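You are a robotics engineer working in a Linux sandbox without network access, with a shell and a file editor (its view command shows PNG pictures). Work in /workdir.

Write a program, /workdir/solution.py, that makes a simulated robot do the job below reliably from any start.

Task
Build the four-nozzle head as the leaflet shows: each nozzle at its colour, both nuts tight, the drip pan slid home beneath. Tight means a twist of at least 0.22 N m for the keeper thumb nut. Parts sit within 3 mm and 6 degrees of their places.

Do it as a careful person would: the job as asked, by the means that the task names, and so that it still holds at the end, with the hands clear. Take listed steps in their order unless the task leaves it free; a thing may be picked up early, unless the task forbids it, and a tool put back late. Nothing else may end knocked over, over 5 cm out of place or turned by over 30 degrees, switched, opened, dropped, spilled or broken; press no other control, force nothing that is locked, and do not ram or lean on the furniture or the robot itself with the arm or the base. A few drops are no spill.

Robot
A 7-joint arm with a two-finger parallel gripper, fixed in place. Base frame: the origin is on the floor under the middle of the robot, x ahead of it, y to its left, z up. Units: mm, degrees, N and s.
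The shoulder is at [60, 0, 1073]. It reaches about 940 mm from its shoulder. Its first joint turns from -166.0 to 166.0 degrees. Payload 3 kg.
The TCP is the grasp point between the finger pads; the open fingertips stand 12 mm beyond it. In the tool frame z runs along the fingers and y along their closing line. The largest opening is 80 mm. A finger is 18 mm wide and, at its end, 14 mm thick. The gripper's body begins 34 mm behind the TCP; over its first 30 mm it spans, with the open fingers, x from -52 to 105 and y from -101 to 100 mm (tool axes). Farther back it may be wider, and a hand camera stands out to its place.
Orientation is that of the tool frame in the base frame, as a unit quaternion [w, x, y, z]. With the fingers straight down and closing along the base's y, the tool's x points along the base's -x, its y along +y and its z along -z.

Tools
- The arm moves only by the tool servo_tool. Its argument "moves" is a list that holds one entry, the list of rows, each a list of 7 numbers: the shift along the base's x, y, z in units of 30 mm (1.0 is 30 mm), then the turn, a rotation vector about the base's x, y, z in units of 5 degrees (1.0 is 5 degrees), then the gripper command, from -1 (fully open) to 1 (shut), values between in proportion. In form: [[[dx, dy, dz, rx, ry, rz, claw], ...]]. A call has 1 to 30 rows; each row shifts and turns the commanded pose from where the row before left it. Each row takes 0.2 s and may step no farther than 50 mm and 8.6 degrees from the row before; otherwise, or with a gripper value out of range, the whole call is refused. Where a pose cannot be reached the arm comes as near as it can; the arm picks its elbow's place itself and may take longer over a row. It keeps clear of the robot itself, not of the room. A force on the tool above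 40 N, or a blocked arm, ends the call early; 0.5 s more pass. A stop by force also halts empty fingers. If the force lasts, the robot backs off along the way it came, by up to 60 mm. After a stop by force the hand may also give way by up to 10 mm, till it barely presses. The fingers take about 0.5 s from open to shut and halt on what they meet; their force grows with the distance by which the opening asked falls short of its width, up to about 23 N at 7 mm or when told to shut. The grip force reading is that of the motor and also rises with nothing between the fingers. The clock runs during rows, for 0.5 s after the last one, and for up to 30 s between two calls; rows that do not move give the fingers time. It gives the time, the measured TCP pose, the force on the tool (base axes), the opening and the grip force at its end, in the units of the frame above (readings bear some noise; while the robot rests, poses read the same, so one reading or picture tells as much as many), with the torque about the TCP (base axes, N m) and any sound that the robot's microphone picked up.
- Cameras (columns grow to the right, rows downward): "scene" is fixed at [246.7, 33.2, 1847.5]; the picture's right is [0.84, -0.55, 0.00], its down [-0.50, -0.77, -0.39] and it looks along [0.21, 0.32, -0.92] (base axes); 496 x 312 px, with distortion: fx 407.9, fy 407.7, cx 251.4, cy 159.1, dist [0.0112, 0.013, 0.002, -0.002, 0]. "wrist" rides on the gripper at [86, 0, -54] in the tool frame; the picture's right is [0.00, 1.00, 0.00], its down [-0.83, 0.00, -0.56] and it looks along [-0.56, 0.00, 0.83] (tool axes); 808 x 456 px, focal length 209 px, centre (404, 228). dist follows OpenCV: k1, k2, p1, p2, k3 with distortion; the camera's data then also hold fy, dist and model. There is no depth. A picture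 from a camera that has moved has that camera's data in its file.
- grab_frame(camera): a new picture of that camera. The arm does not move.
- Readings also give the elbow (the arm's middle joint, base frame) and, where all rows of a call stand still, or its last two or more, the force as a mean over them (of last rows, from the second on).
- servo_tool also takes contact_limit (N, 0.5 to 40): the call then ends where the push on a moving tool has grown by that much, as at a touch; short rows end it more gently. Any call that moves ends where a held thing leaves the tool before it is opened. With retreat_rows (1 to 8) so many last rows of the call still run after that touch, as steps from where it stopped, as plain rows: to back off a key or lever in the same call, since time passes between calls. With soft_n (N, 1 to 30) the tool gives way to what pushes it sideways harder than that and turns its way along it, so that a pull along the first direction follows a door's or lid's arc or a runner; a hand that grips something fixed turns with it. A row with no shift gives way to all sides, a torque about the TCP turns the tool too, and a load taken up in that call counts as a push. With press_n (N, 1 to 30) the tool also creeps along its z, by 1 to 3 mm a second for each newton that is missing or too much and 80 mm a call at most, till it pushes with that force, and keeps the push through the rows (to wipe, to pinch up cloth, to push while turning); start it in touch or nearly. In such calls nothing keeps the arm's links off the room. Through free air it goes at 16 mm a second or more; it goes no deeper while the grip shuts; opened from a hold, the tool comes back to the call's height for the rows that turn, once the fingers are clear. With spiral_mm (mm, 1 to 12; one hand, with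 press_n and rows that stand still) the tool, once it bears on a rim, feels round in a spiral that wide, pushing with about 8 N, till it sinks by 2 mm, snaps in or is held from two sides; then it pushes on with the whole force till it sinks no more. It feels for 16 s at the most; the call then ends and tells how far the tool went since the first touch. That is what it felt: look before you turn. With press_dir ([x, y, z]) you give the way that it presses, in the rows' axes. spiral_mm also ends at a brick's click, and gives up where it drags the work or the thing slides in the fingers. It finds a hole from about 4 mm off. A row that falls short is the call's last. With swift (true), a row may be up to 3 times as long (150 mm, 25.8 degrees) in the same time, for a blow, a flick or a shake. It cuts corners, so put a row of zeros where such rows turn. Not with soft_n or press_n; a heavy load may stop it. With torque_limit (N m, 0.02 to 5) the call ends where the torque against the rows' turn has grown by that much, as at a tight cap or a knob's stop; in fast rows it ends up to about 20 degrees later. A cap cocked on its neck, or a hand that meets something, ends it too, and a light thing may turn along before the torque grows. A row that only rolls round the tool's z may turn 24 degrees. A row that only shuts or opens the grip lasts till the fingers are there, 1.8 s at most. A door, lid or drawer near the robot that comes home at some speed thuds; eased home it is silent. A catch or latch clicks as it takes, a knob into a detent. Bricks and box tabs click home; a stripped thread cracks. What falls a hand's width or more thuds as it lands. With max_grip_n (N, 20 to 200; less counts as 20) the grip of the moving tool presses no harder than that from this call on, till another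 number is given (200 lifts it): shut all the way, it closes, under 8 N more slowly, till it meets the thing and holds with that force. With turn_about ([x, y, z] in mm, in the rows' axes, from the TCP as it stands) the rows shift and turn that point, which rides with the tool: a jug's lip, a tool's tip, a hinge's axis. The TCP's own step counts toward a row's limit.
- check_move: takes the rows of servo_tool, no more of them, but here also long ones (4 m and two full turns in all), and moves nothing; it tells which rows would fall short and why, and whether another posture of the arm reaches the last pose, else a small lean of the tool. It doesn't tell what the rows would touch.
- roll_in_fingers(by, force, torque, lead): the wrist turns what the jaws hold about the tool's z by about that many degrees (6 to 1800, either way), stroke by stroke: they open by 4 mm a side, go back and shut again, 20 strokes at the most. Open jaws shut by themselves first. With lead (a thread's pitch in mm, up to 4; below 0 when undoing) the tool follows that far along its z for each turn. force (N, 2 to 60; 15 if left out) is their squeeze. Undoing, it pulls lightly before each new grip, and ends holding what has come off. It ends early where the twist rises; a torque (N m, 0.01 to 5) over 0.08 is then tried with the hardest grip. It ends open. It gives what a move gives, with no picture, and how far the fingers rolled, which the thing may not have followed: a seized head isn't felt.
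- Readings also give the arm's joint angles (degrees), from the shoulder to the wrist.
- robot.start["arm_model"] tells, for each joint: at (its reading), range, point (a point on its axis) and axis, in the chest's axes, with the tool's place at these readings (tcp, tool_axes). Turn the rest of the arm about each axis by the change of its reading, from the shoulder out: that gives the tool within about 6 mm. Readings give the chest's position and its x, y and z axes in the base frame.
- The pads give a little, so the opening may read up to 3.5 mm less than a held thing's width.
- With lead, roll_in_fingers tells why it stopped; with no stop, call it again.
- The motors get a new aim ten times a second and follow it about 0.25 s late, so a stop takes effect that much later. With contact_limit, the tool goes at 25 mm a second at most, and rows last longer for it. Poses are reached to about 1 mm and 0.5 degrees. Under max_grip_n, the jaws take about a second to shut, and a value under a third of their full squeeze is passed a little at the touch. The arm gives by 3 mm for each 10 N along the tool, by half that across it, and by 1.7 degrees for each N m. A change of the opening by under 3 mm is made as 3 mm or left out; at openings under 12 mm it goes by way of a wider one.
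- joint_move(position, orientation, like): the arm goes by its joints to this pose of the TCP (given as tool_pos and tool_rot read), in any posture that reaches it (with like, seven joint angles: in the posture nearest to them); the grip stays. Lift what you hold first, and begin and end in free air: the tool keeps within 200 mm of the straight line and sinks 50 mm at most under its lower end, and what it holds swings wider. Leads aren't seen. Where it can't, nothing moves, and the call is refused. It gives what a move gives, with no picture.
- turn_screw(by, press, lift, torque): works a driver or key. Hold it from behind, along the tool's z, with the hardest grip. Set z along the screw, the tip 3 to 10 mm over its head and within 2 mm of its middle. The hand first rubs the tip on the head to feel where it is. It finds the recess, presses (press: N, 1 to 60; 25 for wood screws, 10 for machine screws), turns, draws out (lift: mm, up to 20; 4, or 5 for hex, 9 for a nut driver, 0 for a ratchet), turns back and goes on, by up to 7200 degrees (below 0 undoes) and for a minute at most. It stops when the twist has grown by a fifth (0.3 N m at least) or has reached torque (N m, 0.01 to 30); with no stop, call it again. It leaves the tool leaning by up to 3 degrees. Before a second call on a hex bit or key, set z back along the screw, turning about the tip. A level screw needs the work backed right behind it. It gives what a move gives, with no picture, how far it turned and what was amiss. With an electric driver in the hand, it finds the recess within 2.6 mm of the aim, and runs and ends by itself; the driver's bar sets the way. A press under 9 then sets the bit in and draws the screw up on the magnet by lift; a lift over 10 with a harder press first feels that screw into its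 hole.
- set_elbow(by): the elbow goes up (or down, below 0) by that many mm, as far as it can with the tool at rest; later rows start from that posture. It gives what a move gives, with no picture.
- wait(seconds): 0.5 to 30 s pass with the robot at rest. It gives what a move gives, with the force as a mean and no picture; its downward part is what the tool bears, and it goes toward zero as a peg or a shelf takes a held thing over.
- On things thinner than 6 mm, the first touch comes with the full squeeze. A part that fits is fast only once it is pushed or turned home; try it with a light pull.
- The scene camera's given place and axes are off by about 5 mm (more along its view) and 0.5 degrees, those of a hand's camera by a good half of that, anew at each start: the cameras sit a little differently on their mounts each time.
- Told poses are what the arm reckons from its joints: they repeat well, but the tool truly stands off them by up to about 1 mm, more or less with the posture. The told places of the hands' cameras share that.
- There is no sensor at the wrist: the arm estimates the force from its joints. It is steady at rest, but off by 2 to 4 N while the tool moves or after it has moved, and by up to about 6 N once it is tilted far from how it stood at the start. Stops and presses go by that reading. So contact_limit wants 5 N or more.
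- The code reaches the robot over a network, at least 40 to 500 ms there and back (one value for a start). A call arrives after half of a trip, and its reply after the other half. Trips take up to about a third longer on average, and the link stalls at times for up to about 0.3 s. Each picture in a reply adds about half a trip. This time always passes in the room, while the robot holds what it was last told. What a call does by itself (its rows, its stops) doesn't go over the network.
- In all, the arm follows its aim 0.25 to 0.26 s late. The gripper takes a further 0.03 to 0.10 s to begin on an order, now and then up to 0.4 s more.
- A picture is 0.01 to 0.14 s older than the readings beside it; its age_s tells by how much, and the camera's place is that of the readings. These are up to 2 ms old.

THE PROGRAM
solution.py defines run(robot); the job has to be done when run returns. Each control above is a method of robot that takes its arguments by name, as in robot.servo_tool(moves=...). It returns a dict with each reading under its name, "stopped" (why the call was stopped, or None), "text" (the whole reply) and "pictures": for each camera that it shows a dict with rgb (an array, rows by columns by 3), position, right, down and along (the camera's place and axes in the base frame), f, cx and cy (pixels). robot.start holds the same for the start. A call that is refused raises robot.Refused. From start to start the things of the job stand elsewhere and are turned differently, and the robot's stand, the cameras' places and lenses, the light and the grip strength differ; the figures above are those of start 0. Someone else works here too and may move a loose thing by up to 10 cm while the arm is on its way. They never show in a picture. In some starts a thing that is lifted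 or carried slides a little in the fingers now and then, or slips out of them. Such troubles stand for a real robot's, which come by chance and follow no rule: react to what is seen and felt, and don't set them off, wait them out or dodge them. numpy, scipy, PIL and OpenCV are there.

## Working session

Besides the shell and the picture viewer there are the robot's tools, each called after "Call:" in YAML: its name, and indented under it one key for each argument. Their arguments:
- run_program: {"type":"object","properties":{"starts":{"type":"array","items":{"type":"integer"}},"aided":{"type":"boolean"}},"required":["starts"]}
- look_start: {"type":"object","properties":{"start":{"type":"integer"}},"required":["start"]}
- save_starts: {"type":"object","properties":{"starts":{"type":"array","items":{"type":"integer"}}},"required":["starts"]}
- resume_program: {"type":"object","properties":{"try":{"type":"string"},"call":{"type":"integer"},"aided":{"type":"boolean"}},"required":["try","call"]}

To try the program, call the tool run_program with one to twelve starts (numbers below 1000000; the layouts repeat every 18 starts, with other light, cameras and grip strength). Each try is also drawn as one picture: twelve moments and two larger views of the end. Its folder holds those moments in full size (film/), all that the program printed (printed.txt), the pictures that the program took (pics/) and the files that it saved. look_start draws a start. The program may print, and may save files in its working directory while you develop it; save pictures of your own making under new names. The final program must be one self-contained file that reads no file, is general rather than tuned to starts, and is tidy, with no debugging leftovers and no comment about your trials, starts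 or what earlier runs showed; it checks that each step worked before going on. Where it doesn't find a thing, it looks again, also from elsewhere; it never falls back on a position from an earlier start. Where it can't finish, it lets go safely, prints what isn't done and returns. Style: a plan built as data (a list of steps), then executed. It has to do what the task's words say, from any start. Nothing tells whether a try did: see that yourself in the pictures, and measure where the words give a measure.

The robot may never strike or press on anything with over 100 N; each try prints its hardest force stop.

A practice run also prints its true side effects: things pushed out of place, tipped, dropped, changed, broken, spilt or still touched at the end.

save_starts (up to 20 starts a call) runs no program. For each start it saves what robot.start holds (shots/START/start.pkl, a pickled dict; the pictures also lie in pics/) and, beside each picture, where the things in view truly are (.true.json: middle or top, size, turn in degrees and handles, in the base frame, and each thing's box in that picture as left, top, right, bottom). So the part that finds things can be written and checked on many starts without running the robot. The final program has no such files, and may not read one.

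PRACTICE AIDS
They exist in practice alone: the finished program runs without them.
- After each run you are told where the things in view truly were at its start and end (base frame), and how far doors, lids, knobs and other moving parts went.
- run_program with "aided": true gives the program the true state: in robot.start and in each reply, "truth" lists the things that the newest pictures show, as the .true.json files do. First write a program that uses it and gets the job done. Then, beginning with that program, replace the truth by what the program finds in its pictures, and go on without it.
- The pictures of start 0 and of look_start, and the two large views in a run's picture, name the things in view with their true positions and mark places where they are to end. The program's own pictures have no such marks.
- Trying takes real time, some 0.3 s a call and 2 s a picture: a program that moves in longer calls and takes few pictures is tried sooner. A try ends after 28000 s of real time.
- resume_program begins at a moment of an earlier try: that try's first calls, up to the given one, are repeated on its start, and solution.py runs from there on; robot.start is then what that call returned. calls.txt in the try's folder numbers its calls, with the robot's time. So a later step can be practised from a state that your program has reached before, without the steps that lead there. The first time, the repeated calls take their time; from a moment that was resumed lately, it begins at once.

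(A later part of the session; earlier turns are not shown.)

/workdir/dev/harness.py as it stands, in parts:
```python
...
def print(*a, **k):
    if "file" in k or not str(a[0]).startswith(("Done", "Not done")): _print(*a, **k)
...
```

Call:
run_program:
  starts: [2000,2001,2002,2003,2004,2005,2006,2007,2008,2009,2010,2011]

```text
start 2000: the program ran to its end; ended at 813 s after 314 calls; force stops 0; side effects: none; picture: runs/034_start2000/film.png
truly, at the start (base frame, mm): drip pan middle [477.0, 85.0, 751.0], turned -38.0 degrees; guide bush middle [508.0, 445.0, 752.0], turned -62.0 degrees; yellow trial nozzle middle [133.0, 567.0, 812.0], turned -49.0 degrees; guide bush middle [737.0, 380.0, 752.0], turned 117.0 degrees; red trial nozzle middle [67.0, 642.0, 812.0], turned -49.0 degrees; guide bush middle [696.0, -35.0, 752.0], turned 56.0 degrees; green trial nozzle middle [166.0, 530.0, 812.0], turned -49.0 degrees; guide bush middle [847.0, 131.0, 752.0], turned -153.0 degrees; blue trial nozzle middle [100.0, 604.0, 812.0], turned -49.0 degrees; keeper bar middle [111.0, 733.0, 745.0], turned 134.0 degrees; orange spacer middle [626.0, 191.0, 748.0], turned 66.0 degrees; orange spacer middle [576.0, 235.0, 748.0], turned 154.0 degrees; keeper thumb nut middle [604.0, 123.0, 752.0], turned -35.0 degrees; keeper thumb nut middle [761.0, 290.0, 752.0], turned 137.0 degrees
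truly, at the end (base frame, mm): drip pan middle [384.0, 384.0, 761.0], turned -45.0 degrees; guide bush middle [332.0, 460.0, 848.0], turned 148.0 degrees; yellow trial nozzle middle [332.0, 459.0, 852.0], turned -72.0 degrees; guide bush middle [375.0, 418.0, 848.0], turned 180.0 degrees; red trial nozzle middle [374.0, 418.0, 852.0], turned -91.0 degrees; guide bush middle [459.0, 333.0, 848.0], turned 103.0 degrees; green trial nozzle middle [417.0, 375.0, 852.0], turned -82.0 degrees; guide bush middle [417.0, 375.0, 848.0], turned -117.0 degrees; blue trial nozzle middle [459.0, 333.0, 852.0], turned -90.0 degrees; keeper bar middle [395.0, 396.0, 870.0], turned 135.0 degrees; keeper thumb nut middle [293.0, 499.0, 887.0], turned -25.0 degrees; keeper thumb nut middle [499.0, 293.0, 887.0], turned 137.0 degrees
Done: slide the drip pan home
Done: seat guide bush 1
Done: seat guide bush 2
Done: seat guide bush 3
Done: seat guide bush 4
Done: make room around the frame
Done: put the green nozzle in at its mark
Done: put the yellow nozzle in at its mark
Done: put the blue nozzle in at its mark
Done: put the red nozzle in at its mark
Done: put spacer 1 on its stud
Done: put spacer 2 on its stud
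Done: lay the keeper bar over the nozzles
Done: screw thumb nut 1 tight
Done: screw thumb nut 2 tight

start 2001: the program ran to its end; ended at 740 s after 306 calls; force stops 0; side effects: none; picture: runs/034_start2001/film.png
truly, at the start (base frame, mm): drip pan middle [570.0, 24.0, 751.0], turned -36.0 degrees; guide bush middle [338.0, 181.0, 752.0], turned -102.0 degrees; yellow trial nozzle middle [178.0, 584.0, 812.0], turned -41.0 degrees; guide bush middle [348.0, 264.0, 752.0], turned -54.0 degrees; red trial nozzle middle [103.0, 650.0, 812.0], turned -41.0 degrees; guide bush middle [472.0, 193.0, 752.0], turned -32.0 degrees; green trial nozzle middle [216.0, 551.0, 812.0], turned -41.0 degrees; guide bush middle [573.0, 240.0, 752.0], turned 53.0 degrees; blue trial nozzle middle [141.0, 617.0, 812.0], turned -41.0 degrees; keeper bar middle [163.0, 398.0, 745.0], turned 115.0 degrees; orange spacer middle [469.0, 500.0, 748.0], turned -103.0 degrees; orange spacer middle [292.0, 225.0, 748.0], turned 58.0 degrees; keeper thumb nut middle [651.0, 295.0, 752.0], turned -66.0 degrees; keeper thumb nut middle [664.0, 96.0, 752.0], turned -157.0 degrees
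truly, at the end (base frame, mm): drip pan middle [384.0, 384.0, 761.0], turned -45.0 degrees; guide bush middle [374.0, 417.0, 848.0], turned -91.0 degrees; yellow trial nozzle middle [333.0, 460.0, 852.0], turned -60.0 degrees; guide bush middle [333.0, 460.0, 848.0], turned -53.0 degrees; red trial nozzle middle [374.0, 418.0, 852.0], turned -82.0 degrees; guide bush middle [417.0, 375.0, 848.0], turned -27.0 degrees; green trial nozzle middle [418.0, 376.0, 852.0], turned -71.0 degrees; guide bush middle [459.0, 333.0, 848.0], turned -18.0 degrees; blue trial nozzle middle [459.0, 333.0, 852.0], turned -81.0 degrees; keeper bar middle [396.0, 396.0, 870.0], turned 135.0 degrees; orange spacer middle [293.0, 498.0, 858.0], turned -98.0 degrees; keeper thumb nut middle [293.0, 499.0, 887.0], turned -73.0 degrees; keeper thumb nut middle [499.0, 293.0, 887.0], turned -144.0 degrees
Done: slide the drip pan home
Done: seat guide bush 1
Done: seat guide bush 2
Done: seat guide bush 3
Done: seat guide bush 4
Done: make room around the frame
Done: put the green nozzle in at its mark
Done: put the yellow nozzle in at its mark
Done: put the blue nozzle in at its mark
Done: put the red nozzle in at its mark
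Trouble: the part slipped out of the fingers
Done: put spacer 1 on its stud
Done: put spacer 2 on its stud
Done: lay the keeper bar over the nozzles
Done: screw thumb nut 1 tight
Done: screw thumb nut 2 tight

start 2002: the program ran to its end; ended at 740 s after 287 calls; force stops 0; side effects: none; picture: runs/034_start2002/film.png
truly, at the start (base frame, mm): drip pan middle [340.0, -283.0, 751.0], turned -89.0 degrees; guide bush middle [359.0, 31.0, 752.0], turned 57.0 degrees; yellow trial nozzle middle [491.0, 391.0, 812.0], turned -84.0 degrees; guide bush middle [348.0, -80.0, 752.0], turned -102.0 degrees; red trial nozzle middle [480.0, 490.0, 812.0], turned -84.0 degrees; guide bush middle [610.0, -243.0, 752.0], turned 55.0 degrees; green trial nozzle middle [496.0, 341.0, 812.0], turned -84.0 degrees; guide bush middle [571.0, -181.0, 752.0], turned -160.0 degrees; blue trial nozzle middle [486.0, 441.0, 812.0], turned -84.0 degrees; keeper bar middle [365.0, 337.0, 745.0], turned 78.0 degrees; orange spacer middle [375.0, -132.0, 748.0], turned 87.0 degrees; orange spacer middle [627.0, 94.0, 748.0], turned 77.0 degrees; keeper thumb nut middle [538.0, -300.0, 752.0], turned -67.0 degrees; keeper thumb nut middle [569.0, -435.0, 752.0], turned -168.0 degrees; nozzle caddy middle [488.0, 416.0, 780.0], turned -84.0 degrees
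truly, at the end (base frame, mm): drip pan middle [493.0, 50.0, 761.0], turned -90.0 degrees; guide bush middle [510.0, 140.0, 848.0], turned 49.0 degrees; yellow trial nozzle middle [510.0, 140.0, 852.0], turned -111.0 degrees; guide bush middle [510.0, 80.0, 848.0], turned -87.0 degrees; red trial nozzle middle [511.0, 80.0, 852.0], turned -133.0 degrees; guide bush middle [510.0, -39.0, 848.0], turned 76.0 degrees; green trial nozzle middle [511.0, 20.0, 852.0], turned -122.0 degrees; guide bush middle [511.0, 19.0, 848.0], turned -138.0 degrees; blue trial nozzle middle [510.0, -39.0, 852.0], turned -130.0 degrees; keeper bar middle [510.0, 49.0, 870.0], turned 90.0 degrees; keeper thumb nut middle [510.0, 195.0, 887.0], turned -49.0 degrees; keeper thumb nut middle [510.0, -95.0, 887.0], turned -146.0 degrees; leaflet middle [810.0, -62.0, 873.0], turned -102.0 degrees
Done: slide the drip pan home
Done: seat guide bush 1
Done: seat guide bush 2
Done: seat guide bush 3
Done: seat guide bush 4
Done: make room around the frame
Done: put the green nozzle in at its mark
Done: put the yellow nozzle in at its mark
Done: put the blue nozzle in at its mark
Done: put the red nozzle in at its mark
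Done: put spacer 1 on its stud
Done: put spacer 2 on its stud
Done: lay the keeper bar over the nozzles
Done: screw thumb nut 1 tight
Done: screw thumb nut 2 tight

start 2003: the program ran to its end; ended at 771 s after 309 calls; force stops 1, the hardest at 40 N; side effects: none; picture: runs/034_start2003/film.png
truly, at the start (base frame, mm): drip pan middle [586.0, 124.0, 751.0], turned 44.0 degrees; guide bush middle [655.0, 418.0, 752.0], turned -173.0 degrees; yellow trial nozzle middle [252.0, 666.0, 812.0], turned -51.0 degrees; guide bush middle [726.0, 84.0, 752.0], turned -64.0 degrees; red trial nozzle middle [189.0, 744.0, 812.0], turned -51.0 degrees; guide bush middle [769.0, 337.0, 752.0], turned -37.0 degrees; green trial nozzle middle [283.0, 627.0, 812.0], turned -51.0 degrees; guide bush middle [581.0, -41.0, 752.0], turned -44.0 degrees; blue trial nozzle middle [221.0, 705.0, 812.0], turned -51.0 degrees; keeper bar middle [157.0, 445.0, 745.0], turned 125.0 degrees; orange spacer middle [432.0, 515.0, 748.0], turned 74.0 degrees; orange spacer middle [582.0, 329.0, 748.0], turned 31.0 degrees; keeper thumb nut middle [814.0, 109.0, 752.0], turned 124.0 degrees; keeper thumb nut middle [628.0, 39.0, 752.0], turned -131.0 degrees; nozzle caddy middle [236.0, 685.0, 780.0], turned -51.0 degrees; leaflet middle [509.0, 653.0, 873.0], turned -47.0 degrees
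truly, at the end (base frame, mm): drip pan middle [383.0, 385.0, 761.0], turned -45.0 degrees; guide bush middle [332.0, 460.0, 848.0], turned 151.0 degrees; yellow trial nozzle middle [333.0, 460.0, 852.0], turned -65.0 degrees; guide bush middle [417.0, 375.0, 848.0], turned -27.0 degrees; red trial nozzle middle [375.0, 417.0, 852.0], turned -87.0 degrees; guide bush middle [374.0, 417.0, 848.0], turned -15.0 degrees; green trial nozzle middle [417.0, 375.0, 852.0], turned -77.0 degrees; guide bush middle [458.0, 333.0, 848.0], turned 1.0 degrees; blue trial nozzle middle [458.0, 332.0, 852.0], turned -86.0 degrees; keeper bar middle [396.0, 396.0, 870.0], turned 135.0 degrees; keeper thumb nut middle [498.0, 294.0, 887.0], turned 140.0 degrees; keeper thumb nut middle [293.0, 499.0, 887.0], turned 134.0 degrees
Done: slide the drip pan home
Done: seat guide bush 1
Done: seat guide bush 2
Done: seat guide bush 3
Done: seat guide bush 4
Done: make room around the frame
Done: put the green nozzle in at its mark
Done: put the yellow nozzle in at its mark
Done: put the blue nozzle in at its mark
Done: put the red nozzle in at its mark
Done: put spacer 1 on its stud
Done: put spacer 2 on its stud
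Done: lay the keeper bar over the nozzles
Done: screw thumb nut 1 tight
Trouble: the thumb nut is not tight yet
Done: screw thumb nut 2 tight

start 2004: the program ran to its end; ended at 890 s after 360 calls; force stops 0; side effects: none; picture: runs/034_start2004/film.png
truly, at the start (base frame, mm): drip pan middle [682.0, 88.0, 751.0], turned 140.0 degrees; guide bush middle [441.0, 283.0, 752.0], turned 9.0 degrees; yellow trial nozzle middle [221.0, 657.0, 812.0], turned -68.0 degrees; guide bush middle [822.0, 150.0, 752.0], turned 109.0 degrees; red trial nozzle middle [184.0, 750.0, 812.0], turned -68.0 degrees; guide bush middle [661.0, 408.0, 752.0], turned 150.0 degrees; green trial nozzle middle [240.0, 611.0, 812.0], turned -68.0 degrees; guide bush middle [731.0, 256.0, 752.0], turned -174.0 degrees; blue trial nozzle middle [203.0, 704.0, 812.0], turned -68.0 degrees; keeper bar middle [194.0, 484.0, 745.0], turned -56.0 degrees; orange spacer middle [423.0, 624.0, 748.0], turned -66.0 degrees; orange spacer middle [510.0, 218.0, 748.0], turned 70.0 degrees; keeper thumb nut middle [840.0, 351.0, 752.0], turned 178.0 degrees; keeper thumb nut middle [889.0, 254.0, 752.0], turned -125.0 degrees
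truly, at the end (base frame, mm): drip pan middle [454.0, 455.0, 761.0], turned -45.0 degrees; guide bush middle [403.0, 530.0, 848.0], turned 12.0 degrees; yellow trial nozzle middle [404.0, 530.0, 852.0], turned -85.0 degrees; guide bush middle [530.0, 403.0, 848.0], turned 142.0 degrees; red trial nozzle middle [445.0, 488.0, 852.0], turned -104.0 degrees; guide bush middle [446.0, 488.0, 848.0], turned 131.0 degrees; green trial nozzle middle [488.0, 446.0, 852.0], turned -97.0 degrees; guide bush middle [488.0, 446.0, 848.0], turned -150.0 degrees; blue trial nozzle middle [530.0, 403.0, 852.0], turned -104.0 degrees; keeper bar middle [467.0, 466.0, 870.0], turned -45.0 degrees; orange spacer middle [364.0, 569.0, 858.0], turned 84.0 degrees; orange spacer middle [569.0, 364.0, 858.0], turned 29.0 degrees; keeper thumb nut middle [364.0, 569.0, 887.0], turned 175.0 degrees; keeper thumb nut middle [569.0, 364.0, 887.0], turned -120.0 degrees
Done: slide the drip pan home
Trouble: the part slipped out of the fingers
Done: seat guide bush 1
Done: seat guide bush 2
Done: seat guide bush 3
Done: seat guide bush 4
Done: make room around the frame
Done: put the green nozzle in at its mark
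Done: put the yellow nozzle in at its mark
Done: put the blue nozzle in at its mark
Done: put the red nozzle in at its mark
Done: put spacer 1 on its stud
Done: put spacer 2 on its stud
Done: lay the keeper bar over the nozzles
Done: screw thumb nut 1 tight
Done: screw thumb nut 2 tight

start 2005: the program ran to its end; ended at 831 s after 339 calls; force stops 0; side effects: none; picture: runs/034_start2005/film.png
truly, at the start (base frame, mm): drip pan middle [504.0, -310.0, 751.0], turned -81.0 degrees; guide bush middle [795.0, -368.0, 752.0], turned 149.0 degrees; yellow trial nozzle middle [541.0, 304.0, 812.0], turned -111.0 degrees; guide bush middle [480.0, 98.0, 752.0], turned -18.0 degrees; red trial nozzle middle [576.0, 397.0, 812.0], turned -111.0 degrees; guide bush middle [678.0, -248.0, 752.0], turned 157.0 degrees; green trial nozzle middle [523.0, 257.0, 812.0], turned -111.0 degrees; guide bush middle [779.0, -52.0, 752.0], turned 80.0 degrees; blue trial nozzle middle [558.0, 351.0, 812.0], turned -111.0 degrees; keeper bar middle [750.0, 541.0, 745.0], turned 177.0 degrees; orange spacer middle [525.0, -34.0, 748.0], turned 46.0 degrees; orange spacer middle [531.0, 61.0, 748.0], turned -126.0 degrees; keeper thumb nut middle [807.0, -281.0, 752.0], turned 6.0 degrees; keeper thumb nut middle [696.0, -388.0, 752.0], turned 16.0 degrees; nozzle caddy middle [549.0, 327.0, 780.0], turned -111.0 degrees
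truly, at the end (base frame, mm): drip pan middle [643.0, 50.0, 761.0], turned -90.0 degrees; guide bush middle [659.0, -40.0, 848.0], turned 169.0 degrees; yellow trial nozzle middle [660.0, 140.0, 852.0], turned -128.0 degrees; guide bush middle [660.0, 140.0, 848.0], turned -31.0 degrees; red trial nozzle middle [661.0, 79.0, 852.0], turned -149.0 degrees; guide bush middle [660.0, 20.0, 848.0], turned 179.0 degrees; green trial nozzle middle [660.0, 20.0, 852.0], turned -140.0 degrees; guide bush middle [660.0, 80.0, 848.0], turned -67.0 degrees; blue trial nozzle middle [659.0, -40.0, 852.0], turned -145.0 degrees; keeper bar middle [659.0, 50.0, 870.0], turned -90.0 degrees; orange spacer middle [660.0, 195.0, 858.0], turned 110.0 degrees; keeper thumb nut middle [660.0, -95.0, 887.0], turned 4.0 degrees; keeper thumb nut middle [660.0, 195.0, 887.0], turned 24.0 degrees
Done: slide the drip pan home
Done: seat guide bush 1
Done: seat guide bush 2
Done: seat guide bush 3
Done: seat guide bush 4
Done: make room around the frame
Done: put the green nozzle in at its mark
Done: put the yellow nozzle in at its mark
Done: put the blue nozzle in at its mark
Done: put the red nozzle in at its mark
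Done: put spacer 1 on its stud
Done: put spacer 2 on its stud
Done: lay the keeper bar over the nozzles
Done: screw thumb nut 1 tight
Done: screw thumb nut 2 tight

start 2006: the program ran to its end; ended at 959 s after 414 calls; force stops 0; side effects: none; picture: runs/034_start2006/film.png
truly, at the start (base frame, mm): drip pan middle [530.0, -50.0, 751.0], turned -93.0 degrees; guide bush middle [803.0, -54.0, 752.0], turned 7.0 degrees; yellow trial nozzle middle [614.0, 325.0, 812.0], turned -126.0 degrees; guide bush middle [650.0, -151.0, 752.0], turned 109.0 degrees; red trial nozzle middle [672.0, 406.0, 812.0], turned -126.0 degrees; guide bush middle [826.0, 31.0, 752.0], turned 124.0 degrees; green trial nozzle middle [584.0, 285.0, 812.0], turned -126.0 degrees; guide bush middle [580.0, -338.0, 752.0], turned 114.0 degrees; blue trial nozzle middle [643.0, 366.0, 812.0], turned -126.0 degrees; keeper bar middle [483.0, 313.0, 745.0], turned -86.0 degrees; orange spacer middle [576.0, -229.0, 748.0], turned -76.0 degrees; orange spacer middle [813.0, 194.0, 748.0], turned 154.0 degrees; keeper thumb nut middle [759.0, -152.0, 752.0], turned -62.0 degrees; keeper thumb nut middle [820.0, -301.0, 752.0], turned -138.0 degrees
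truly, at the end (base frame, mm): drip pan middle [693.0, 100.0, 761.0], turned -90.0 degrees; guide bush middle [710.0, 130.0, 848.0], turned -124.0 degrees; yellow trial nozzle middle [711.0, 189.0, 852.0], turned -151.0 degrees; guide bush middle [710.0, 70.0, 848.0], turned 94.0 degrees; red trial nozzle middle [711.0, 130.0, 852.0], turned -144.0 degrees; guide bush middle [711.0, 189.0, 848.0], turned -17.0 degrees; green trial nozzle middle [711.0, 71.0, 852.0], turned -154.0 degrees; guide bush middle [710.0, 10.0, 848.0], turned -174.0 degrees; blue trial nozzle middle [710.0, 11.0, 852.0], turned -159.0 degrees; keeper bar middle [711.0, 99.0, 870.0], turned -90.0 degrees; orange spacer middle [710.0, -45.0, 858.0], turned -112.0 degrees; orange spacer middle [710.0, 244.0, 858.0], turned 48.0 degrees; keeper thumb nut middle [710.0, 245.0, 887.0], turned -72.0 degrees; keeper thumb nut middle [710.0, -45.0, 887.0], turned -125.0 degrees
Done: slide the drip pan home
Done: seat guide bush 1
Done: seat guide bush 2
Done: seat guide bush 3
Trouble: the part slipped out of the fingers
Done: seat guide bush 4
Done: make room around the frame
Done: put the green nozzle in at its mark
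Done: put the yellow nozzle in at its mark
Done: put the blue nozzle in at its mark
Done: put the red nozzle in at its mark
Done: put spacer 1 on its stud
Done: put spacer 2 on its stud
Done: lay the keeper bar over the nozzles
Done: screw thumb nut 1 tight
Trouble: the thumb nut has slid too far in the fingers
Done: screw thumb nut 2 tight

start 2007: the program ran to its end; ended at 856 s after 298 calls; force stops 0; side effects: none; picture: runs/034_start2007/film.png
truly, at the start (base frame, mm): drip pan middle [516.0, -244.0, 751.0], turned -94.0 degrees; guide bush middle [818.0, 26.0, 752.0], turned 107.0 degrees; yellow trial nozzle middle [798.0, 328.0, 812.0], turned -91.0 degrees; guide bush middle [498.0, -4.0, 752.0], turned 37.0 degrees; red trial nozzle middle [799.0, 428.0, 812.0], turned -91.0 degrees; guide bush middle [690.0, -220.0, 752.0], turned 64.0 degrees; green trial nozzle middle [797.0, 278.0, 812.0], turned -91.0 degrees; guide bush middle [702.0, -394.0, 752.0], turned -93.0 degrees; blue trial nozzle middle [798.0, 378.0, 812.0], turned -91.0 degrees; keeper bar middle [582.0, 220.0, 745.0], turned -123.0 degrees; orange spacer middle [625.0, -221.0, 748.0], turned -143.0 degrees; orange spacer middle [599.0, -495.0, 748.0], turned 34.0 degrees; keeper thumb nut middle [798.0, -210.0, 752.0], turned 168.0 degrees; keeper thumb nut middle [730.0, -333.0, 752.0], turned -65.0 degrees
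truly, at the end (base frame, mm): drip pan middle [693.0, 0.0, 761.0], turned -90.0 degrees; guide bush middle [710.0, 30.0, 848.0], turned -45.0 degrees; yellow trial nozzle middle [711.0, 90.0, 852.0], turned -130.0 degrees; guide bush middle [711.0, 90.0, 848.0], turned 45.0 degrees; red trial nozzle middle [710.0, 30.0, 852.0], turned -121.0 degrees; guide bush middle [710.0, -30.0, 848.0], turned 24.0 degrees; green trial nozzle middle [710.0, -30.0, 852.0], turned -126.0 degrees; guide bush middle [710.0, -90.0, 848.0], turned -63.0 degrees; blue trial nozzle middle [710.0, -89.0, 852.0], turned -120.0 degrees; keeper bar middle [710.0, 0.0, 870.0], turned 90.0 degrees; orange spacer middle [710.0, 144.0, 858.0], turned -77.0 degrees; orange spacer middle [710.0, -145.0, 858.0], turned 17.0 degrees; keeper thumb nut middle [710.0, 145.0, 887.0], turned 40.0 degrees; keeper thumb nut middle [710.0, -145.0, 887.0], turned -58.0 degrees
Done: slide the drip pan home
Trouble: something on the bench has been moved
Done: seat guide bush 1
Done: seat guide bush 2
Done: seat guide bush 3
Done: seat guide bush 4
Done: make room around the frame
Done: put the green nozzle in at its mark
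Done: put the yellow nozzle in at its mark
Done: put the blue nozzle in at its mark
Done: put the red nozzle in at its mark
Done: put spacer 1 on its stud
Done: put spacer 2 on its stud
Done: lay the keeper bar over the nozzles
Done: screw thumb nut 1 tight
Done: screw thumb nut 2 tight

start 2008: the program ran to its end; ended at 832 s after 322 calls; force stops 0; side effects: none; picture: runs/034_start2008/film.png
truly, at the start (base frame, mm): drip pan middle [489.0, 220.0, 751.0], turned 132.0 degrees; guide bush middle [300.0, 408.0, 752.0], turned 35.0 degrees; yellow trial nozzle middle [212.0, 770.0, 812.0], turned -47.0 degrees; guide bush middle [583.0, 431.0, 752.0], turned 87.0 degrees; red trial nozzle middle [143.0, 843.0, 812.0], turned -47.0 degrees; guide bush middle [835.0, 290.0, 752.0], turned -90.0 degrees; green trial nozzle middle [246.0, 733.0, 812.0], turned -47.0 degrees; guide bush middle [550.0, 324.0, 752.0], turned 102.0 degrees; blue trial nozzle middle [177.0, 806.0, 812.0], turned -47.0 degrees; keeper bar middle [51.0, 635.0, 745.0], turned 127.0 degrees; orange spacer middle [363.0, 396.0, 748.0], turned -171.0 degrees; orange spacer middle [676.0, 333.0, 748.0], turned -150.0 degrees; keeper thumb nut middle [700.0, 419.0, 752.0], turned -13.0 degrees; keeper thumb nut middle [607.0, 244.0, 752.0], turned 135.0 degrees
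truly, at the end (base frame, mm): drip pan middle [383.0, 526.0, 761.0], turned -45.0 degrees; guide bush middle [333.0, 602.0, 848.0], turned 25.0 degrees; yellow trial nozzle middle [333.0, 602.0, 852.0], turned -66.0 degrees; guide bush middle [375.0, 559.0, 848.0], turned 107.0 degrees; red trial nozzle middle [375.0, 559.0, 852.0], turned -72.0 degrees; guide bush middle [459.0, 475.0, 848.0], turned -61.0 degrees; green trial nozzle middle [417.0, 517.0, 852.0], turned -77.0 degrees; guide bush middle [417.0, 517.0, 848.0], turned 85.0 degrees; blue trial nozzle middle [459.0, 475.0, 852.0], turned -85.0 degrees; keeper bar middle [396.0, 539.0, 870.0], turned 135.0 degrees; orange spacer middle [294.0, 639.0, 858.0], turned -118.0 degrees; orange spacer middle [499.0, 435.0, 858.0], turned 167.0 degrees; keeper thumb nut middle [293.0, 640.0, 887.0], turned -25.0 degrees; keeper thumb nut middle [499.0, 435.0, 887.0], turned -2.0 degrees
Done: slide the drip pan home
Done: seat guide bush 1
Done: seat guide bush 2
Done: seat guide bush 3
Done: seat guide bush 4
Done: make room around the frame
Done: put the green nozzle in at its mark
Done: put the yellow nozzle in at its mark
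Done: put the blue nozzle in at its mark
Done: put the red nozzle in at its mark
Done: put spacer 1 on its stud
Done: put spacer 2 on its stud
Trouble: the keeper bar is not seen in its place
Done: lay the keeper bar over the nozzles
Done: screw thumb nut 1 tight
Done: screw thumb nut 2 tight

start 2009: the program ran to its end; ended at 769 s after 303 calls; force stops 0; side effects: none; picture: runs/034_start2009/film.png
truly, at the start (base frame, mm): drip pan middle [369.0, -289.0, 751.0], turned -96.0 degrees; guide bush middle [594.0, 162.0, 752.0], turned -81.0 degrees; yellow trial nozzle middle [485.0, 386.0, 812.0], turned -72.0 degrees; guide bush middle [634.0, -122.0, 752.0], turned 47.0 degrees; red trial nozzle middle [454.0, 481.0, 812.0], turned -72.0 degrees; guide bush middle [654.0, -14.0, 752.0], turned 88.0 degrees; green trial nozzle middle [500.0, 338.0, 812.0], turned -72.0 degrees; guide bush middle [567.0, -405.0, 752.0], turned -136.0 degrees; blue trial nozzle middle [469.0, 433.0, 812.0], turned -72.0 degrees; keeper bar middle [340.0, 280.0, 745.0], turned -101.0 degrees; orange spacer middle [539.0, -288.0, 748.0], turned -34.0 degrees; orange spacer middle [341.0, 5.0, 748.0], turned -167.0 degrees; keeper thumb nut middle [483.0, -292.0, 752.0], turned 175.0 degrees; keeper thumb nut middle [697.0, -320.0, 752.0], turned 17.0 degrees
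truly, at the end (base frame, mm): drip pan middle [493.0, 100.0, 761.0], turned -90.0 degrees; guide bush middle [510.0, 190.0, 848.0], turned 99.0 degrees; yellow trial nozzle middle [511.0, 190.0, 852.0], turned -116.0 degrees; guide bush middle [510.0, 70.0, 848.0], turned 60.0 degrees; red trial nozzle middle [510.0, 130.0, 852.0], turned -108.0 degrees; guide bush middle [510.0, 130.0, 848.0], turned 98.0 degrees; green trial nozzle middle [510.0, 71.0, 852.0], turned -125.0 degrees; guide bush middle [509.0, 11.0, 848.0], turned -103.0 degrees; blue trial nozzle middle [509.0, 11.0, 852.0], turned -129.0 degrees; keeper bar middle [511.0, 101.0, 870.0], turned -90.0 degrees; keeper thumb nut middle [510.0, 245.0, 887.0], turned -145.0 degrees; keeper thumb nut middle [510.0, -45.0, 887.0], turned 22.0 degrees
Done: slide the drip pan home
Done: seat guide bush 1
Trouble: something on the bench has been moved
Done: seat guide bush 2
Done: seat guide bush 3
Done: seat guide bush 4
Done: make room around the frame
Done: put the green nozzle in at its mark
Done: put the yellow nozzle in at its mark
Done: put the blue nozzle in at its mark
Done: put the red nozzle in at its mark
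Done: put spacer 1 on its stud
Done: put spacer 2 on its stud
Done: lay the keeper bar over the nozzles
Done: screw thumb nut 1 tight
Done: screw thumb nut 2 tight

start 2010: the program ran to its end; ended at 769 s after 321 calls; force stops 0; side effects: none; picture: runs/034_start2010/film.png
truly, at the start (base frame, mm): drip pan middle [554.0, 25.0, 751.0], turned 131.0 degrees; guide bush middle [682.0, 217.0, 752.0], turned 122.0 degrees; yellow trial nozzle middle [221.0, 609.0, 812.0], turned -58.0 degrees; guide bush middle [406.0, 192.0, 752.0], turned -107.0 degrees; red trial nozzle middle [168.0, 694.0, 812.0], turned -58.0 degrees; guide bush middle [604.0, 302.0, 752.0], turned -132.0 degrees; green trial nozzle middle [248.0, 567.0, 812.0], turned -58.0 degrees; guide bush middle [533.0, 233.0, 752.0], turned 80.0 degrees; blue trial nozzle middle [194.0, 652.0, 812.0], turned -58.0 degrees; keeper bar middle [105.0, 457.0, 745.0], turned 115.0 degrees; orange spacer middle [447.0, 511.0, 748.0], turned 43.0 degrees; orange spacer middle [261.0, 269.0, 748.0], turned -27.0 degrees; keeper thumb nut middle [569.0, 159.0, 752.0], turned -139.0 degrees; keeper thumb nut middle [722.0, 29.0, 752.0], turned 7.0 degrees; nozzle caddy middle [208.0, 630.0, 780.0], turned -58.0 degrees
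truly, at the end (base frame, mm): drip pan middle [384.0, 384.0, 761.0], turned -45.0 degrees; guide bush middle [460.0, 333.0, 848.0], turned 147.0 degrees; yellow trial nozzle middle [334.0, 460.0, 852.0], turned -73.0 degrees; guide bush middle [333.0, 460.0, 848.0], turned -93.0 degrees; red trial nozzle middle [375.0, 417.0, 852.0], turned -94.0 degrees; guide bush middle [418.0, 375.0, 848.0], turned -132.0 degrees; green trial nozzle middle [418.0, 375.0, 852.0], turned -84.0 degrees; guide bush middle [375.0, 417.0, 848.0], turned 39.0 degrees; blue trial nozzle middle [460.0, 334.0, 852.0], turned -92.0 degrees; keeper bar middle [397.0, 397.0, 870.0], turned 135.0 degrees; orange spacer middle [294.0, 498.0, 858.0], turned 25.0 degrees; keeper thumb nut middle [293.0, 499.0, 887.0], turned -134.0 degrees; keeper thumb nut middle [499.0, 293.0, 887.0], turned 28.0 degrees; leaflet middle [633.0, 516.0, 873.0], turned -45.0 degrees
Done: slide the drip pan home
Done: seat guide bush 1
Done: seat guide bush 2
Done: seat guide bush 3
Done: seat guide bush 4
Done: make room around the frame
Done: put the green nozzle in at its mark
Done: put the yellow nozzle in at its mark
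Done: put the blue nozzle in at its mark
Done: put the red nozzle in at its mark
Done: put spacer 1 on its stud
Done: put spacer 2 on its stud
Done: lay the keeper bar over the nozzles
Done: screw thumb nut 1 tight
Done: screw thumb nut 2 tight

start 2011: the program ran to its end; ended at 859 s after 317 calls; force stops 1, the hardest at 40 N; side effects: none; picture: runs/034_start2011/film.png
truly, at the start (base frame, mm): drip pan middle [477.0, 129.0, 751.0], turned -45.0 degrees; guide bush middle [627.0, 139.0, 752.0], turned -179.0 degrees; yellow trial nozzle middle [206.0, 750.0, 812.0], turned -49.0 degrees; guide bush middle [555.0, 321.0, 752.0], turned -166.0 degrees; red trial nozzle middle [140.0, 825.0, 812.0], turned -49.0 degrees; guide bush middle [357.0, 312.0, 752.0], turned -43.0 degrees; green trial nozzle middle [239.0, 713.0, 812.0], turned -49.0 degrees; guide bush middle [659.0, 480.0, 752.0], turned 153.0 degrees; blue trial nozzle middle [173.0, 788.0, 812.0], turned -49.0 degrees; keeper bar middle [51.0, 627.0, 745.0], turned 126.0 degrees; orange spacer middle [436.0, 575.0, 748.0], turned -143.0 degrees; orange spacer middle [534.0, 516.0, 748.0], turned 137.0 degrees; keeper thumb nut middle [701.0, 407.0, 752.0], turned -142.0 degrees; keeper thumb nut middle [768.0, 281.0, 752.0], turned 95.0 degrees
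truly, at the end (base frame, mm): drip pan middle [384.0, 455.0, 761.0], turned -45.0 degrees; guide bush middle [459.0, 403.0, 848.0], turned -148.0 degrees; yellow trial nozzle middle [333.0, 531.0, 852.0], turned -68.0 degrees; guide bush middle [374.0, 488.0, 848.0], turned 115.0 degrees; red trial nozzle middle [374.0, 488.0, 852.0], turned -73.0 degrees; guide bush middle [332.0, 530.0, 848.0], turned -44.0 degrees; green trial nozzle middle [417.0, 446.0, 852.0], turned -79.0 degrees; guide bush middle [417.0, 446.0, 848.0], turned 68.0 degrees; blue trial nozzle middle [458.0, 403.0, 852.0], turned -88.0 degrees; keeper bar middle [396.0, 465.0, 870.0], turned 135.0 degrees; orange spacer middle [293.0, 569.0, 858.0], turned 24.0 degrees; keeper thumb nut middle [293.0, 569.0, 887.0], turned 100.0 degrees; keeper thumb nut middle [499.0, 364.0, 887.0], turned 98.0 degrees
Done: slide the drip pan home
Done: seat guide bush 1
Done: seat guide bush 2
Done: seat guide bush 3
Trouble: the part slipped out of the fingers
Done: seat guide bush 4
Done: make room around the frame
Done: put the green nozzle in at its mark
Done: put the yellow nozzle in at its mark
Done: put the blue nozzle in at its mark
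Done: put the red nozzle in at its mark
Done: put spacer 1 on its stud
Trouble: the arm was stopped: stopped in row 1: the force on the tool passed its limit at 40 N (the readings are from after the stop); the commanded pose is now the measured one
Done: put spacer 2 on its stud
Done: lay the keeper bar over the nozzles
Done: screw thumb nut 1 tight
Done: screw thumb nut 2 tight
```

```bash
cd /workdir; ls runs/034_start2003; head -c 900 runs/034_start2003/calls.txt; echo; grep -n -i "force\|roll_in" runs/034_start2003/calls.txt | cut -c1-260 | tail -20; echo; grep -n -i "force" runs/034_start2011/calls.txt | cut -c1-260 | tail
```

```text
calls.txt
film
film.png
pics
printed.txt
solution.py
1 0.1 s grab_frame
2 0.9 s servo_tool
3 3.9 s servo_tool
4 4.0 s grab_frame
5 6.6 s servo_tool
6 6.7 s grab_frame
7 11.4 s servo_tool
8 11.5 s grab_frame
9 16.4 s servo_tool
10 16.4 s grab_frame
11 28.4 s servo_tool
12 28.5 s grab_frame
13 31.8 s servo_tool
14 31.8 s grab_frame
15 35.1 s servo_tool
16 35.2 s grab_frame
17 38.3 s servo_tool
18 38.4 s grab_frame
19 47.5 s servo_tool
20 47.5 s grab_frame
21 51.9 s servo_tool
22 52.0 s grab_frame
23 53.4 s servo_tool
24 54.1 s servo_tool
25 54.2 s grab_frame
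26 55.3 s servo_tool
27 56.5 s servo_tool
28 61.5 s servo_tool
29 61.5 s grab_frame
30 62.9 s servo_tool
31 63.7 s servo_tool
32 65.0 s servo_tool
33 65.7 s servo_tool
34 66.5 s servo_tool
35 67.3 s servo_tool
36 69.3 s servo_tool
37 70.3 s servo_tool
38 71.9 s servo_tool
39 72.9 s servo_tool
40 75.0 s servo_tool
41 75.8 s servo_tool
42 77.8 s servo_tool
43 79.0 s servo_tool
44 79.0 s gr
258:258 393.4 s roll_in_fingers
259:259 443.9 s roll_in_fingers
260:260 493.0 s roll_in_fingers
261:261 516.1 s roll_in_fingers
281:281 588.8 s roll_in_fingers
282:282 637.8 s roll_in_fingers
283:283 689.7 s roll_in_fingers
284:284 716.7 s roll_in_fingers
301:301 759.4 s roll_in_fingers
```

View /workdir/runs/034_start2003/film.png

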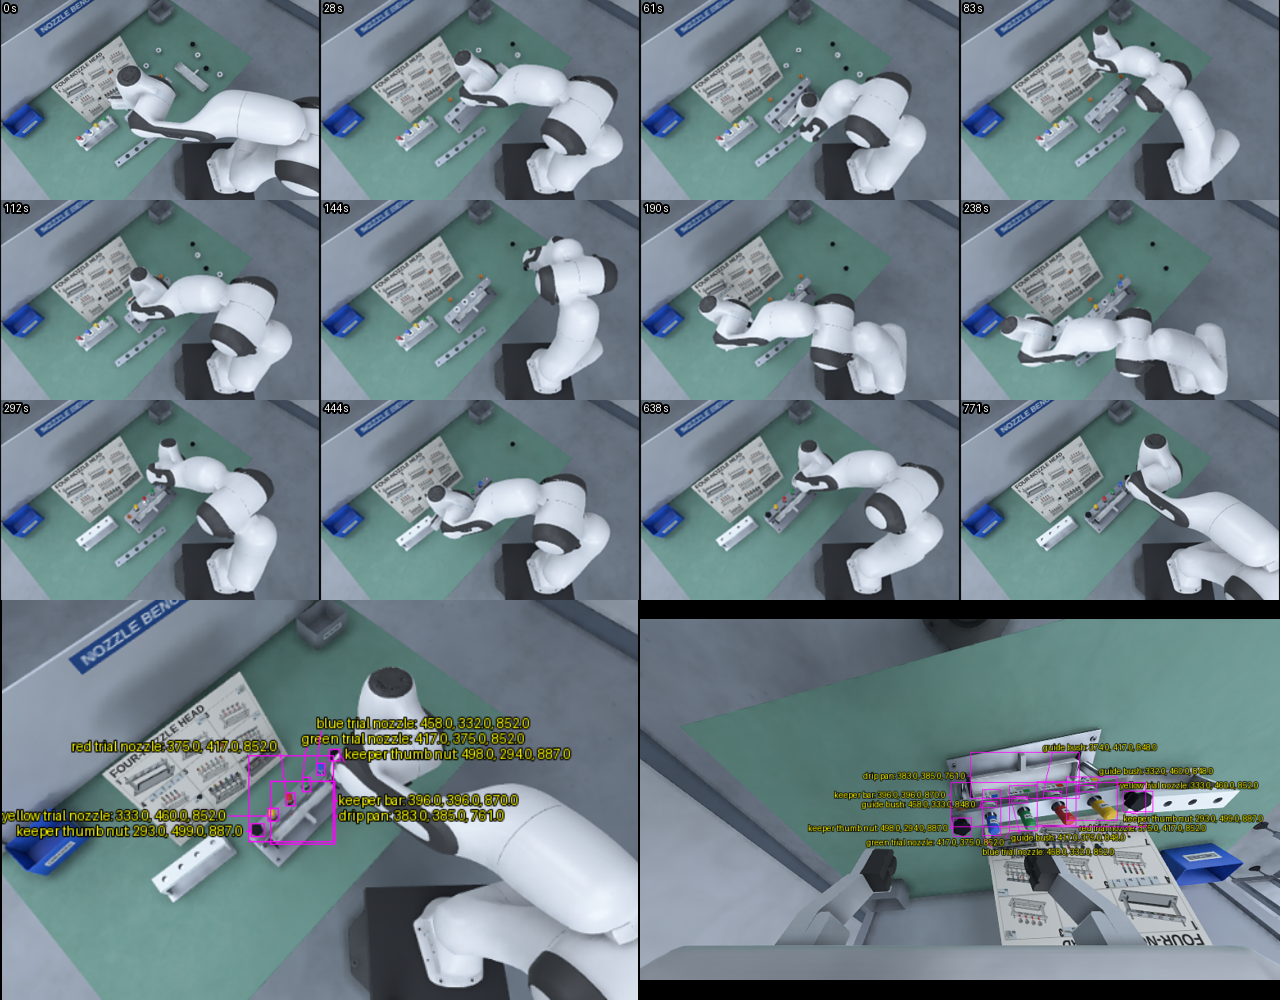

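```bash
cd /workdir; sed -n 276,309p runs/034_start2003/calls.txt | tr '\n' ';'; echo; echo; sed -n 190,275p runs/034_start2011/calls.txt | sed 's/servo_tool/m/; s/grab_frame/PIC/' | tr '\n' ';'; ls runs/034_start2011/pics | tr '\n' ' ' | cut -c1-1500
cat > solution.py <<'EOF'
def run(robot):
    print(robot.start["text"]); print("stopped:", robot.start.get("stopped"))
EOF
```

```text
276 537.8 s servo_tool;277 538.5 s servo_tool;278 539.3 s servo_tool;279 540.1 s servo_tool;280 540.9 s servo_tool;281 588.8 s roll_in_fingers;282 637.8 s roll_in_fingers;283 689.7 s roll_in_fingers;284 716.7 s roll_in_fingers;285 718.0 s servo_tool;286 719.1 s servo_tool;287 721.3 s servo_tool;288 722.3 s servo_tool;289 723.1 s servo_tool;290 724.3 s servo_tool;291 726.5 s servo_tool;292 726.6 s grab_frame;293 729.0 s servo_tool;294 729.1 s grab_frame;295 733.0 s servo_tool;296 733.1 s grab_frame;297 734.5 s servo_tool;298 735.3 s servo_tool;299 735.4 s grab_frame;300 737.0 s servo_tool;301 759.4 s roll_in_fingers;302 760.2 s servo_tool;303 761.4 s servo_tool;304 765.2 s servo_tool;305 765.2 s grab_frame;306 766.2 s servo_tool;307 767.0 s servo_tool;308 768.1 s servo_tool;309 770.5 s servo_tool;

190 279.7 s m;191 280.5 s m;192 280.6 s PIC;193 281.7 s m;194 283.5 s m;195 287.2 s m;196 287.3 s PIC;197 288.4 s m;198 289.2 s m;199 292.8 s m;200 293.6 s m;201 294.4 s m;202 295.2 s m;203 296.2 s m;204 297.4 s m;205 297.5 s PIC;206 304.6 s m;207 304.7 s PIC;208 306.0 s m;209 306.8 s m;210 307.6 s m;211 307.7 s PIC;212 309.0 s m;213 310.0 s m;214 317.1 s m;215 317.9 s m;216 318.0 s PIC;217 319.2 s m;218 321.2 s m;219 322.0 s m;220 322.8 s m;221 323.6 s m;222 324.4 s m;223 325.6 s m;224 325.7 s PIC;225 331.1 s m;226 331.1 s PIC;227 332.6 s m;228 333.6 s m;229 334.6 s m;230 335.4 s m;231 336.7 s m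;232 337.9 s m;233 340.0 s m;234 340.1 s PIC;235 341.4 s m;236 342.2 s m;237 343.0 s m;238 343.1 s PIC;239 344.2 s m;240 345.2 s m;241 349.5 s m;242 349.6 s PIC;243 350.8 s m;244 352.8 s m;245 353.6 s m;246 354.4 s m;247 355.2 s m;248 356.2 s m;249 357.4 s m;250 357.4 s PIC;251 363.8 s m;252 363.9 s PIC;253 365.2 s m;254 366.1 s m;255 366.8 s m;256 366.9 s PIC;257 368.1 s m;258 369.1 s m;259 373.5 s m;260 373.6 s PIC;261 374.8 s m;262 377.4 s m;263 378.2 s m;264 379.2 s m;265 380.6 s m;266 381.8 s m;267 381.9 s PIC;268 387.4 s m;269 387.5 s PIC;270 389.0 s m;271 389.8 s m;272 390.6 s m;273 390.7 s PIC;274 392.4 s m;275 393.3 s m;000_scene.json 000_scene.png 000_wrist.json 000_wrist.png 001_scene.json 001_scene.png 004_wrist.json 004_wrist.png 007_wrist.json 007_wrist.png 009_wrist.json 009_wrist.png 012_wrist.json 012_wrist.png 015_wrist.json 015_wrist.png 017_wrist.json 017_wrist.png 020_wrist.json 020_wrist.png 022_wrist.json 022_wrist.png 025_wrist.json 025_wrist.png 027_wrist.json 027_wrist.png 031_wrist.json 031_wrist.png 036_wrist.json 036_wrist.png 054_wrist.json 054_wrist.png 056_wrist.json 056_wrist.png 061_wrist.json 061_wrist.png 066_wrist.json 066_wrist.png 075_wrist.json 075_wrist.png 078_wrist.json 078_wrist.png 082_wrist.json 082_wrist.png 087_wrist.json 087_wrist.png 097_wrist.json 097_wrist.png 099_wrist.json 099_wrist.png 102_wrist.json 102_wrist.png 107_wrist.json 107_wrist.png 116_wrist.json 116_wrist.png 119_wrist.json 119_wrist.png 122_wrist.json 122_wrist.png 130_wrist.json 130_wrist.png 132_wrist.json 132_wrist.png 135_wrist.json 135_wrist.png 137_wrist.json 137_wrist.png 142_wrist.json 142_wrist.png 146_wrist.json 146_wrist.png 155_wrist.json 155_wrist.png 157_wrist.json 157_wrist.png 162_wrist.json 162_wrist.png 166_wrist.json 166_wrist.png 175_wrist.json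 175_wrist.png 177_wrist.json 177_wrist.png 181_wrist.json 181_wrist.png 186_wrist.json 186_wrist.png 195_wrist.json 195_wrist.png 197_wrist.json 197_wrist.png 201_wrist.json 201_wrist.png 206_wrist.json 206_wrist.png 215_wrist.json 215_wrist.png 218_wrist.json 218_wrist.png 221_wrist.json 221_wrist.png 225_wrist.json 225_wr
```

Call:
resume_program:
  try: "034_start2003"
  call: 284

```text
start 2003: the program ran to its end; ended at 717 s after 0 calls; force stops 1, the hardest at 40 N; side effects: nh nut is still touched; picture: runs/035_start2003/film.png
truly, at the start (base frame, mm): drip pan middle [586.0, 124.0, 751.0], turned 44.0 degrees; guide bush middle [655.0, 418.0, 752.0], turned -173.0 degrees; yellow trial nozzle middle [252.0, 666.0, 812.0], turned -51.0 degrees; guide bush middle [726.0, 84.0, 752.0], turned -64.0 degrees; red trial nozzle middle [189.0, 744.0, 812.0], turned -51.0 degrees; guide bush middle [769.0, 337.0, 752.0], turned -37.0 degrees; green trial nozzle middle [283.0, 627.0, 812.0], turned -51.0 degrees; guide bush middle [581.0, -41.0, 752.0], turned -44.0 degrees; blue trial nozzle middle [221.0, 705.0, 812.0], turned -51.0 degrees; keeper bar middle [157.0, 445.0, 745.0], turned 125.0 degrees; orange spacer middle [432.0, 515.0, 748.0], turned 74.0 degrees; orange spacer middle [582.0, 329.0, 748.0], turned 31.0 degrees; keeper thumb nut middle [814.0, 109.0, 752.0], turned 124.0 degrees; keeper thumb nut middle [628.0, 39.0, 752.0], turned -131.0 degrees; nozzle caddy middle [236.0, 685.0, 780.0], turned -51.0 degrees; leaflet middle [509.0, 653.0, 873.0], turned -47.0 degrees
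truly, at the end (base frame, mm): drip pan middle [383.0, 385.0, 761.0], turned -45.0 degrees; yellow trial nozzle middle [333.0, 460.0, 852.0], turned -65.0 degrees; red trial nozzle middle [375.0, 417.0, 852.0], turned -87.0 degrees; green trial nozzle middle [417.0, 375.0, 852.0], turned -77.0 degrees; guide bush middle [458.0, 333.0, 848.0], turned 1.0 degrees; blue trial nozzle middle [458.0, 333.0, 852.0], turned -86.0 degrees; keeper bar middle [396.0, 396.0, 870.0], turned 135.0 degrees; orange spacer middle [498.0, 294.0, 858.0], turned -31.0 degrees; keeper thumb nut middle [498.0, 294.0, 887.0], turned 131.0 degrees; keeper thumb nut middle [293.0, 499.0, 887.0], turned 134.0 degrees; leaflet middle [509.0, 653.0, 873.0], turned -47.0 degrees
t: 716.7
tool_pos: [498.3, 292.7, 898.3]
tool_rot: [-0.004, 0.772, -0.636, 0.008]
force: [-1.3, 0.3, 0.8]
wrist_torque: [-0.01, -0.01, 0.03]
opening: 43.0
grip_force: 0.1
joint angles: [10.1, 12.6, 23.4, 132.3, -9.7, 35.8, -60.1]
elbow: [195.0, 56.9, 1365.1]
chest position: [-0.0, 0.0, 1073.1]
chest axes: [[1.0, 0.0, 0.0], [0.0, 1.0, 0.0], [0.0, 0.0, 1.0]]
stops so far: 1, the hardest at 40 N
stopped: the force on the tool passed its limit at 40 N (the readings are from after the stop); the commanded pose is now the measured one
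fingers rolled: 114.0
strokes: 4
stopped: the force on the tool passed its limit at 40 N (the readings are from after the stop); the commanded pose is now the measured one
```

Call:
resume_program:
  try: "034_start2011"
  call: 228

```text
start 2011: the program ran to its end; ended at 334 s after 0 calls; force stops 1, the hardest at 40 N; side effects: none; picture: runs/036_start2011/film.png
truly, at the start (base frame, mm): drip pan middle [477.0, 129.0, 751.0], turned -45.0 degrees; guide bush middle [627.0, 139.0, 752.0], turned -179.0 degrees; yellow trial nozzle middle [206.0, 750.0, 812.0], turned -49.0 degrees; guide bush middle [555.0, 321.0, 752.0], turned -166.0 degrees; red trial nozzle middle [140.0, 825.0, 812.0], turned -49.0 degrees; guide bush middle [357.0, 312.0, 752.0], turned -43.0 degrees; green trial nozzle middle [239.0, 713.0, 812.0], turned -49.0 degrees; guide bush middle [659.0, 480.0, 752.0], turned 153.0 degrees; blue trial nozzle middle [173.0, 788.0, 812.0], turned -49.0 degrees; keeper bar middle [51.0, 627.0, 745.0], turned 126.0 degrees; orange spacer middle [436.0, 575.0, 748.0], turned -143.0 degrees; orange spacer middle [534.0, 516.0, 748.0], turned 137.0 degrees; keeper thumb nut middle [701.0, 407.0, 752.0], turned -142.0 degrees; keeper thumb nut middle [768.0, 281.0, 752.0], turned 95.0 degrees
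truly, at the end (base frame, mm): drip pan middle [384.0, 455.0, 761.0], turned -45.0 degrees; yellow trial nozzle middle [333.0, 530.0, 852.0], turned -68.0 degrees; guide bush middle [374.0, 488.0, 848.0], turned 115.0 degrees; red trial nozzle middle [374.0, 488.0, 852.0], turned -73.0 degrees; guide bush middle [332.0, 530.0, 848.0], turned -44.0 degrees; keeper bar middle [51.0, 627.0, 745.0], turned 126.0 degrees; orange spacer middle [293.0, 569.0, 858.0], turned 24.0 degrees; orange spacer middle [534.0, 516.0, 748.0], turned 137.0 degrees; keeper thumb nut middle [701.0, 407.0, 752.0], turned -142.0 degrees; keeper thumb nut middle [768.0, 281.0, 752.0], turned 95.0 degrees; leaflet middle [536.0, 718.0, 873.0], turned -43.0 degrees; nozzle caddy middle [190.0, 769.0, 780.0], turned -49.0 degrees
t: 333.6
tool_pos: [535.0, 516.4, 754.1]
tool_rot: [0.0, -0.622, 0.783, 0.0]
force: [0.9, 1.4, 1.0]
wrist_torque: [0.03, 0.34, 0.12]
opening: 38.0
grip_force: 0.1
joint angles: [59.5, 54.0, -14.4, 86.3, 17.4, 42.0, -39.1]
elbow: [231.0, 249.9, 1194.0]
joints allow a turn about the tool's z of: [170.0, -200.0]
chest position: [0.1, -0.1, 1073.2]
chest axes: [[1.0, 0.0, 0.0], [0.0, 1.0, 0.0], [0.0, 0.0, 1.0]]
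stops so far: 1, the hardest at 40 N
stopped in row 1: the force on the tool passed its limit at 40 N (the readings are from after the stop); the commanded pose is now the measured one
stopped: stopped in row 1: the force on the tool passed its limit at 40 N (the readings are from after the stop); the commanded pose is now the measured one
```

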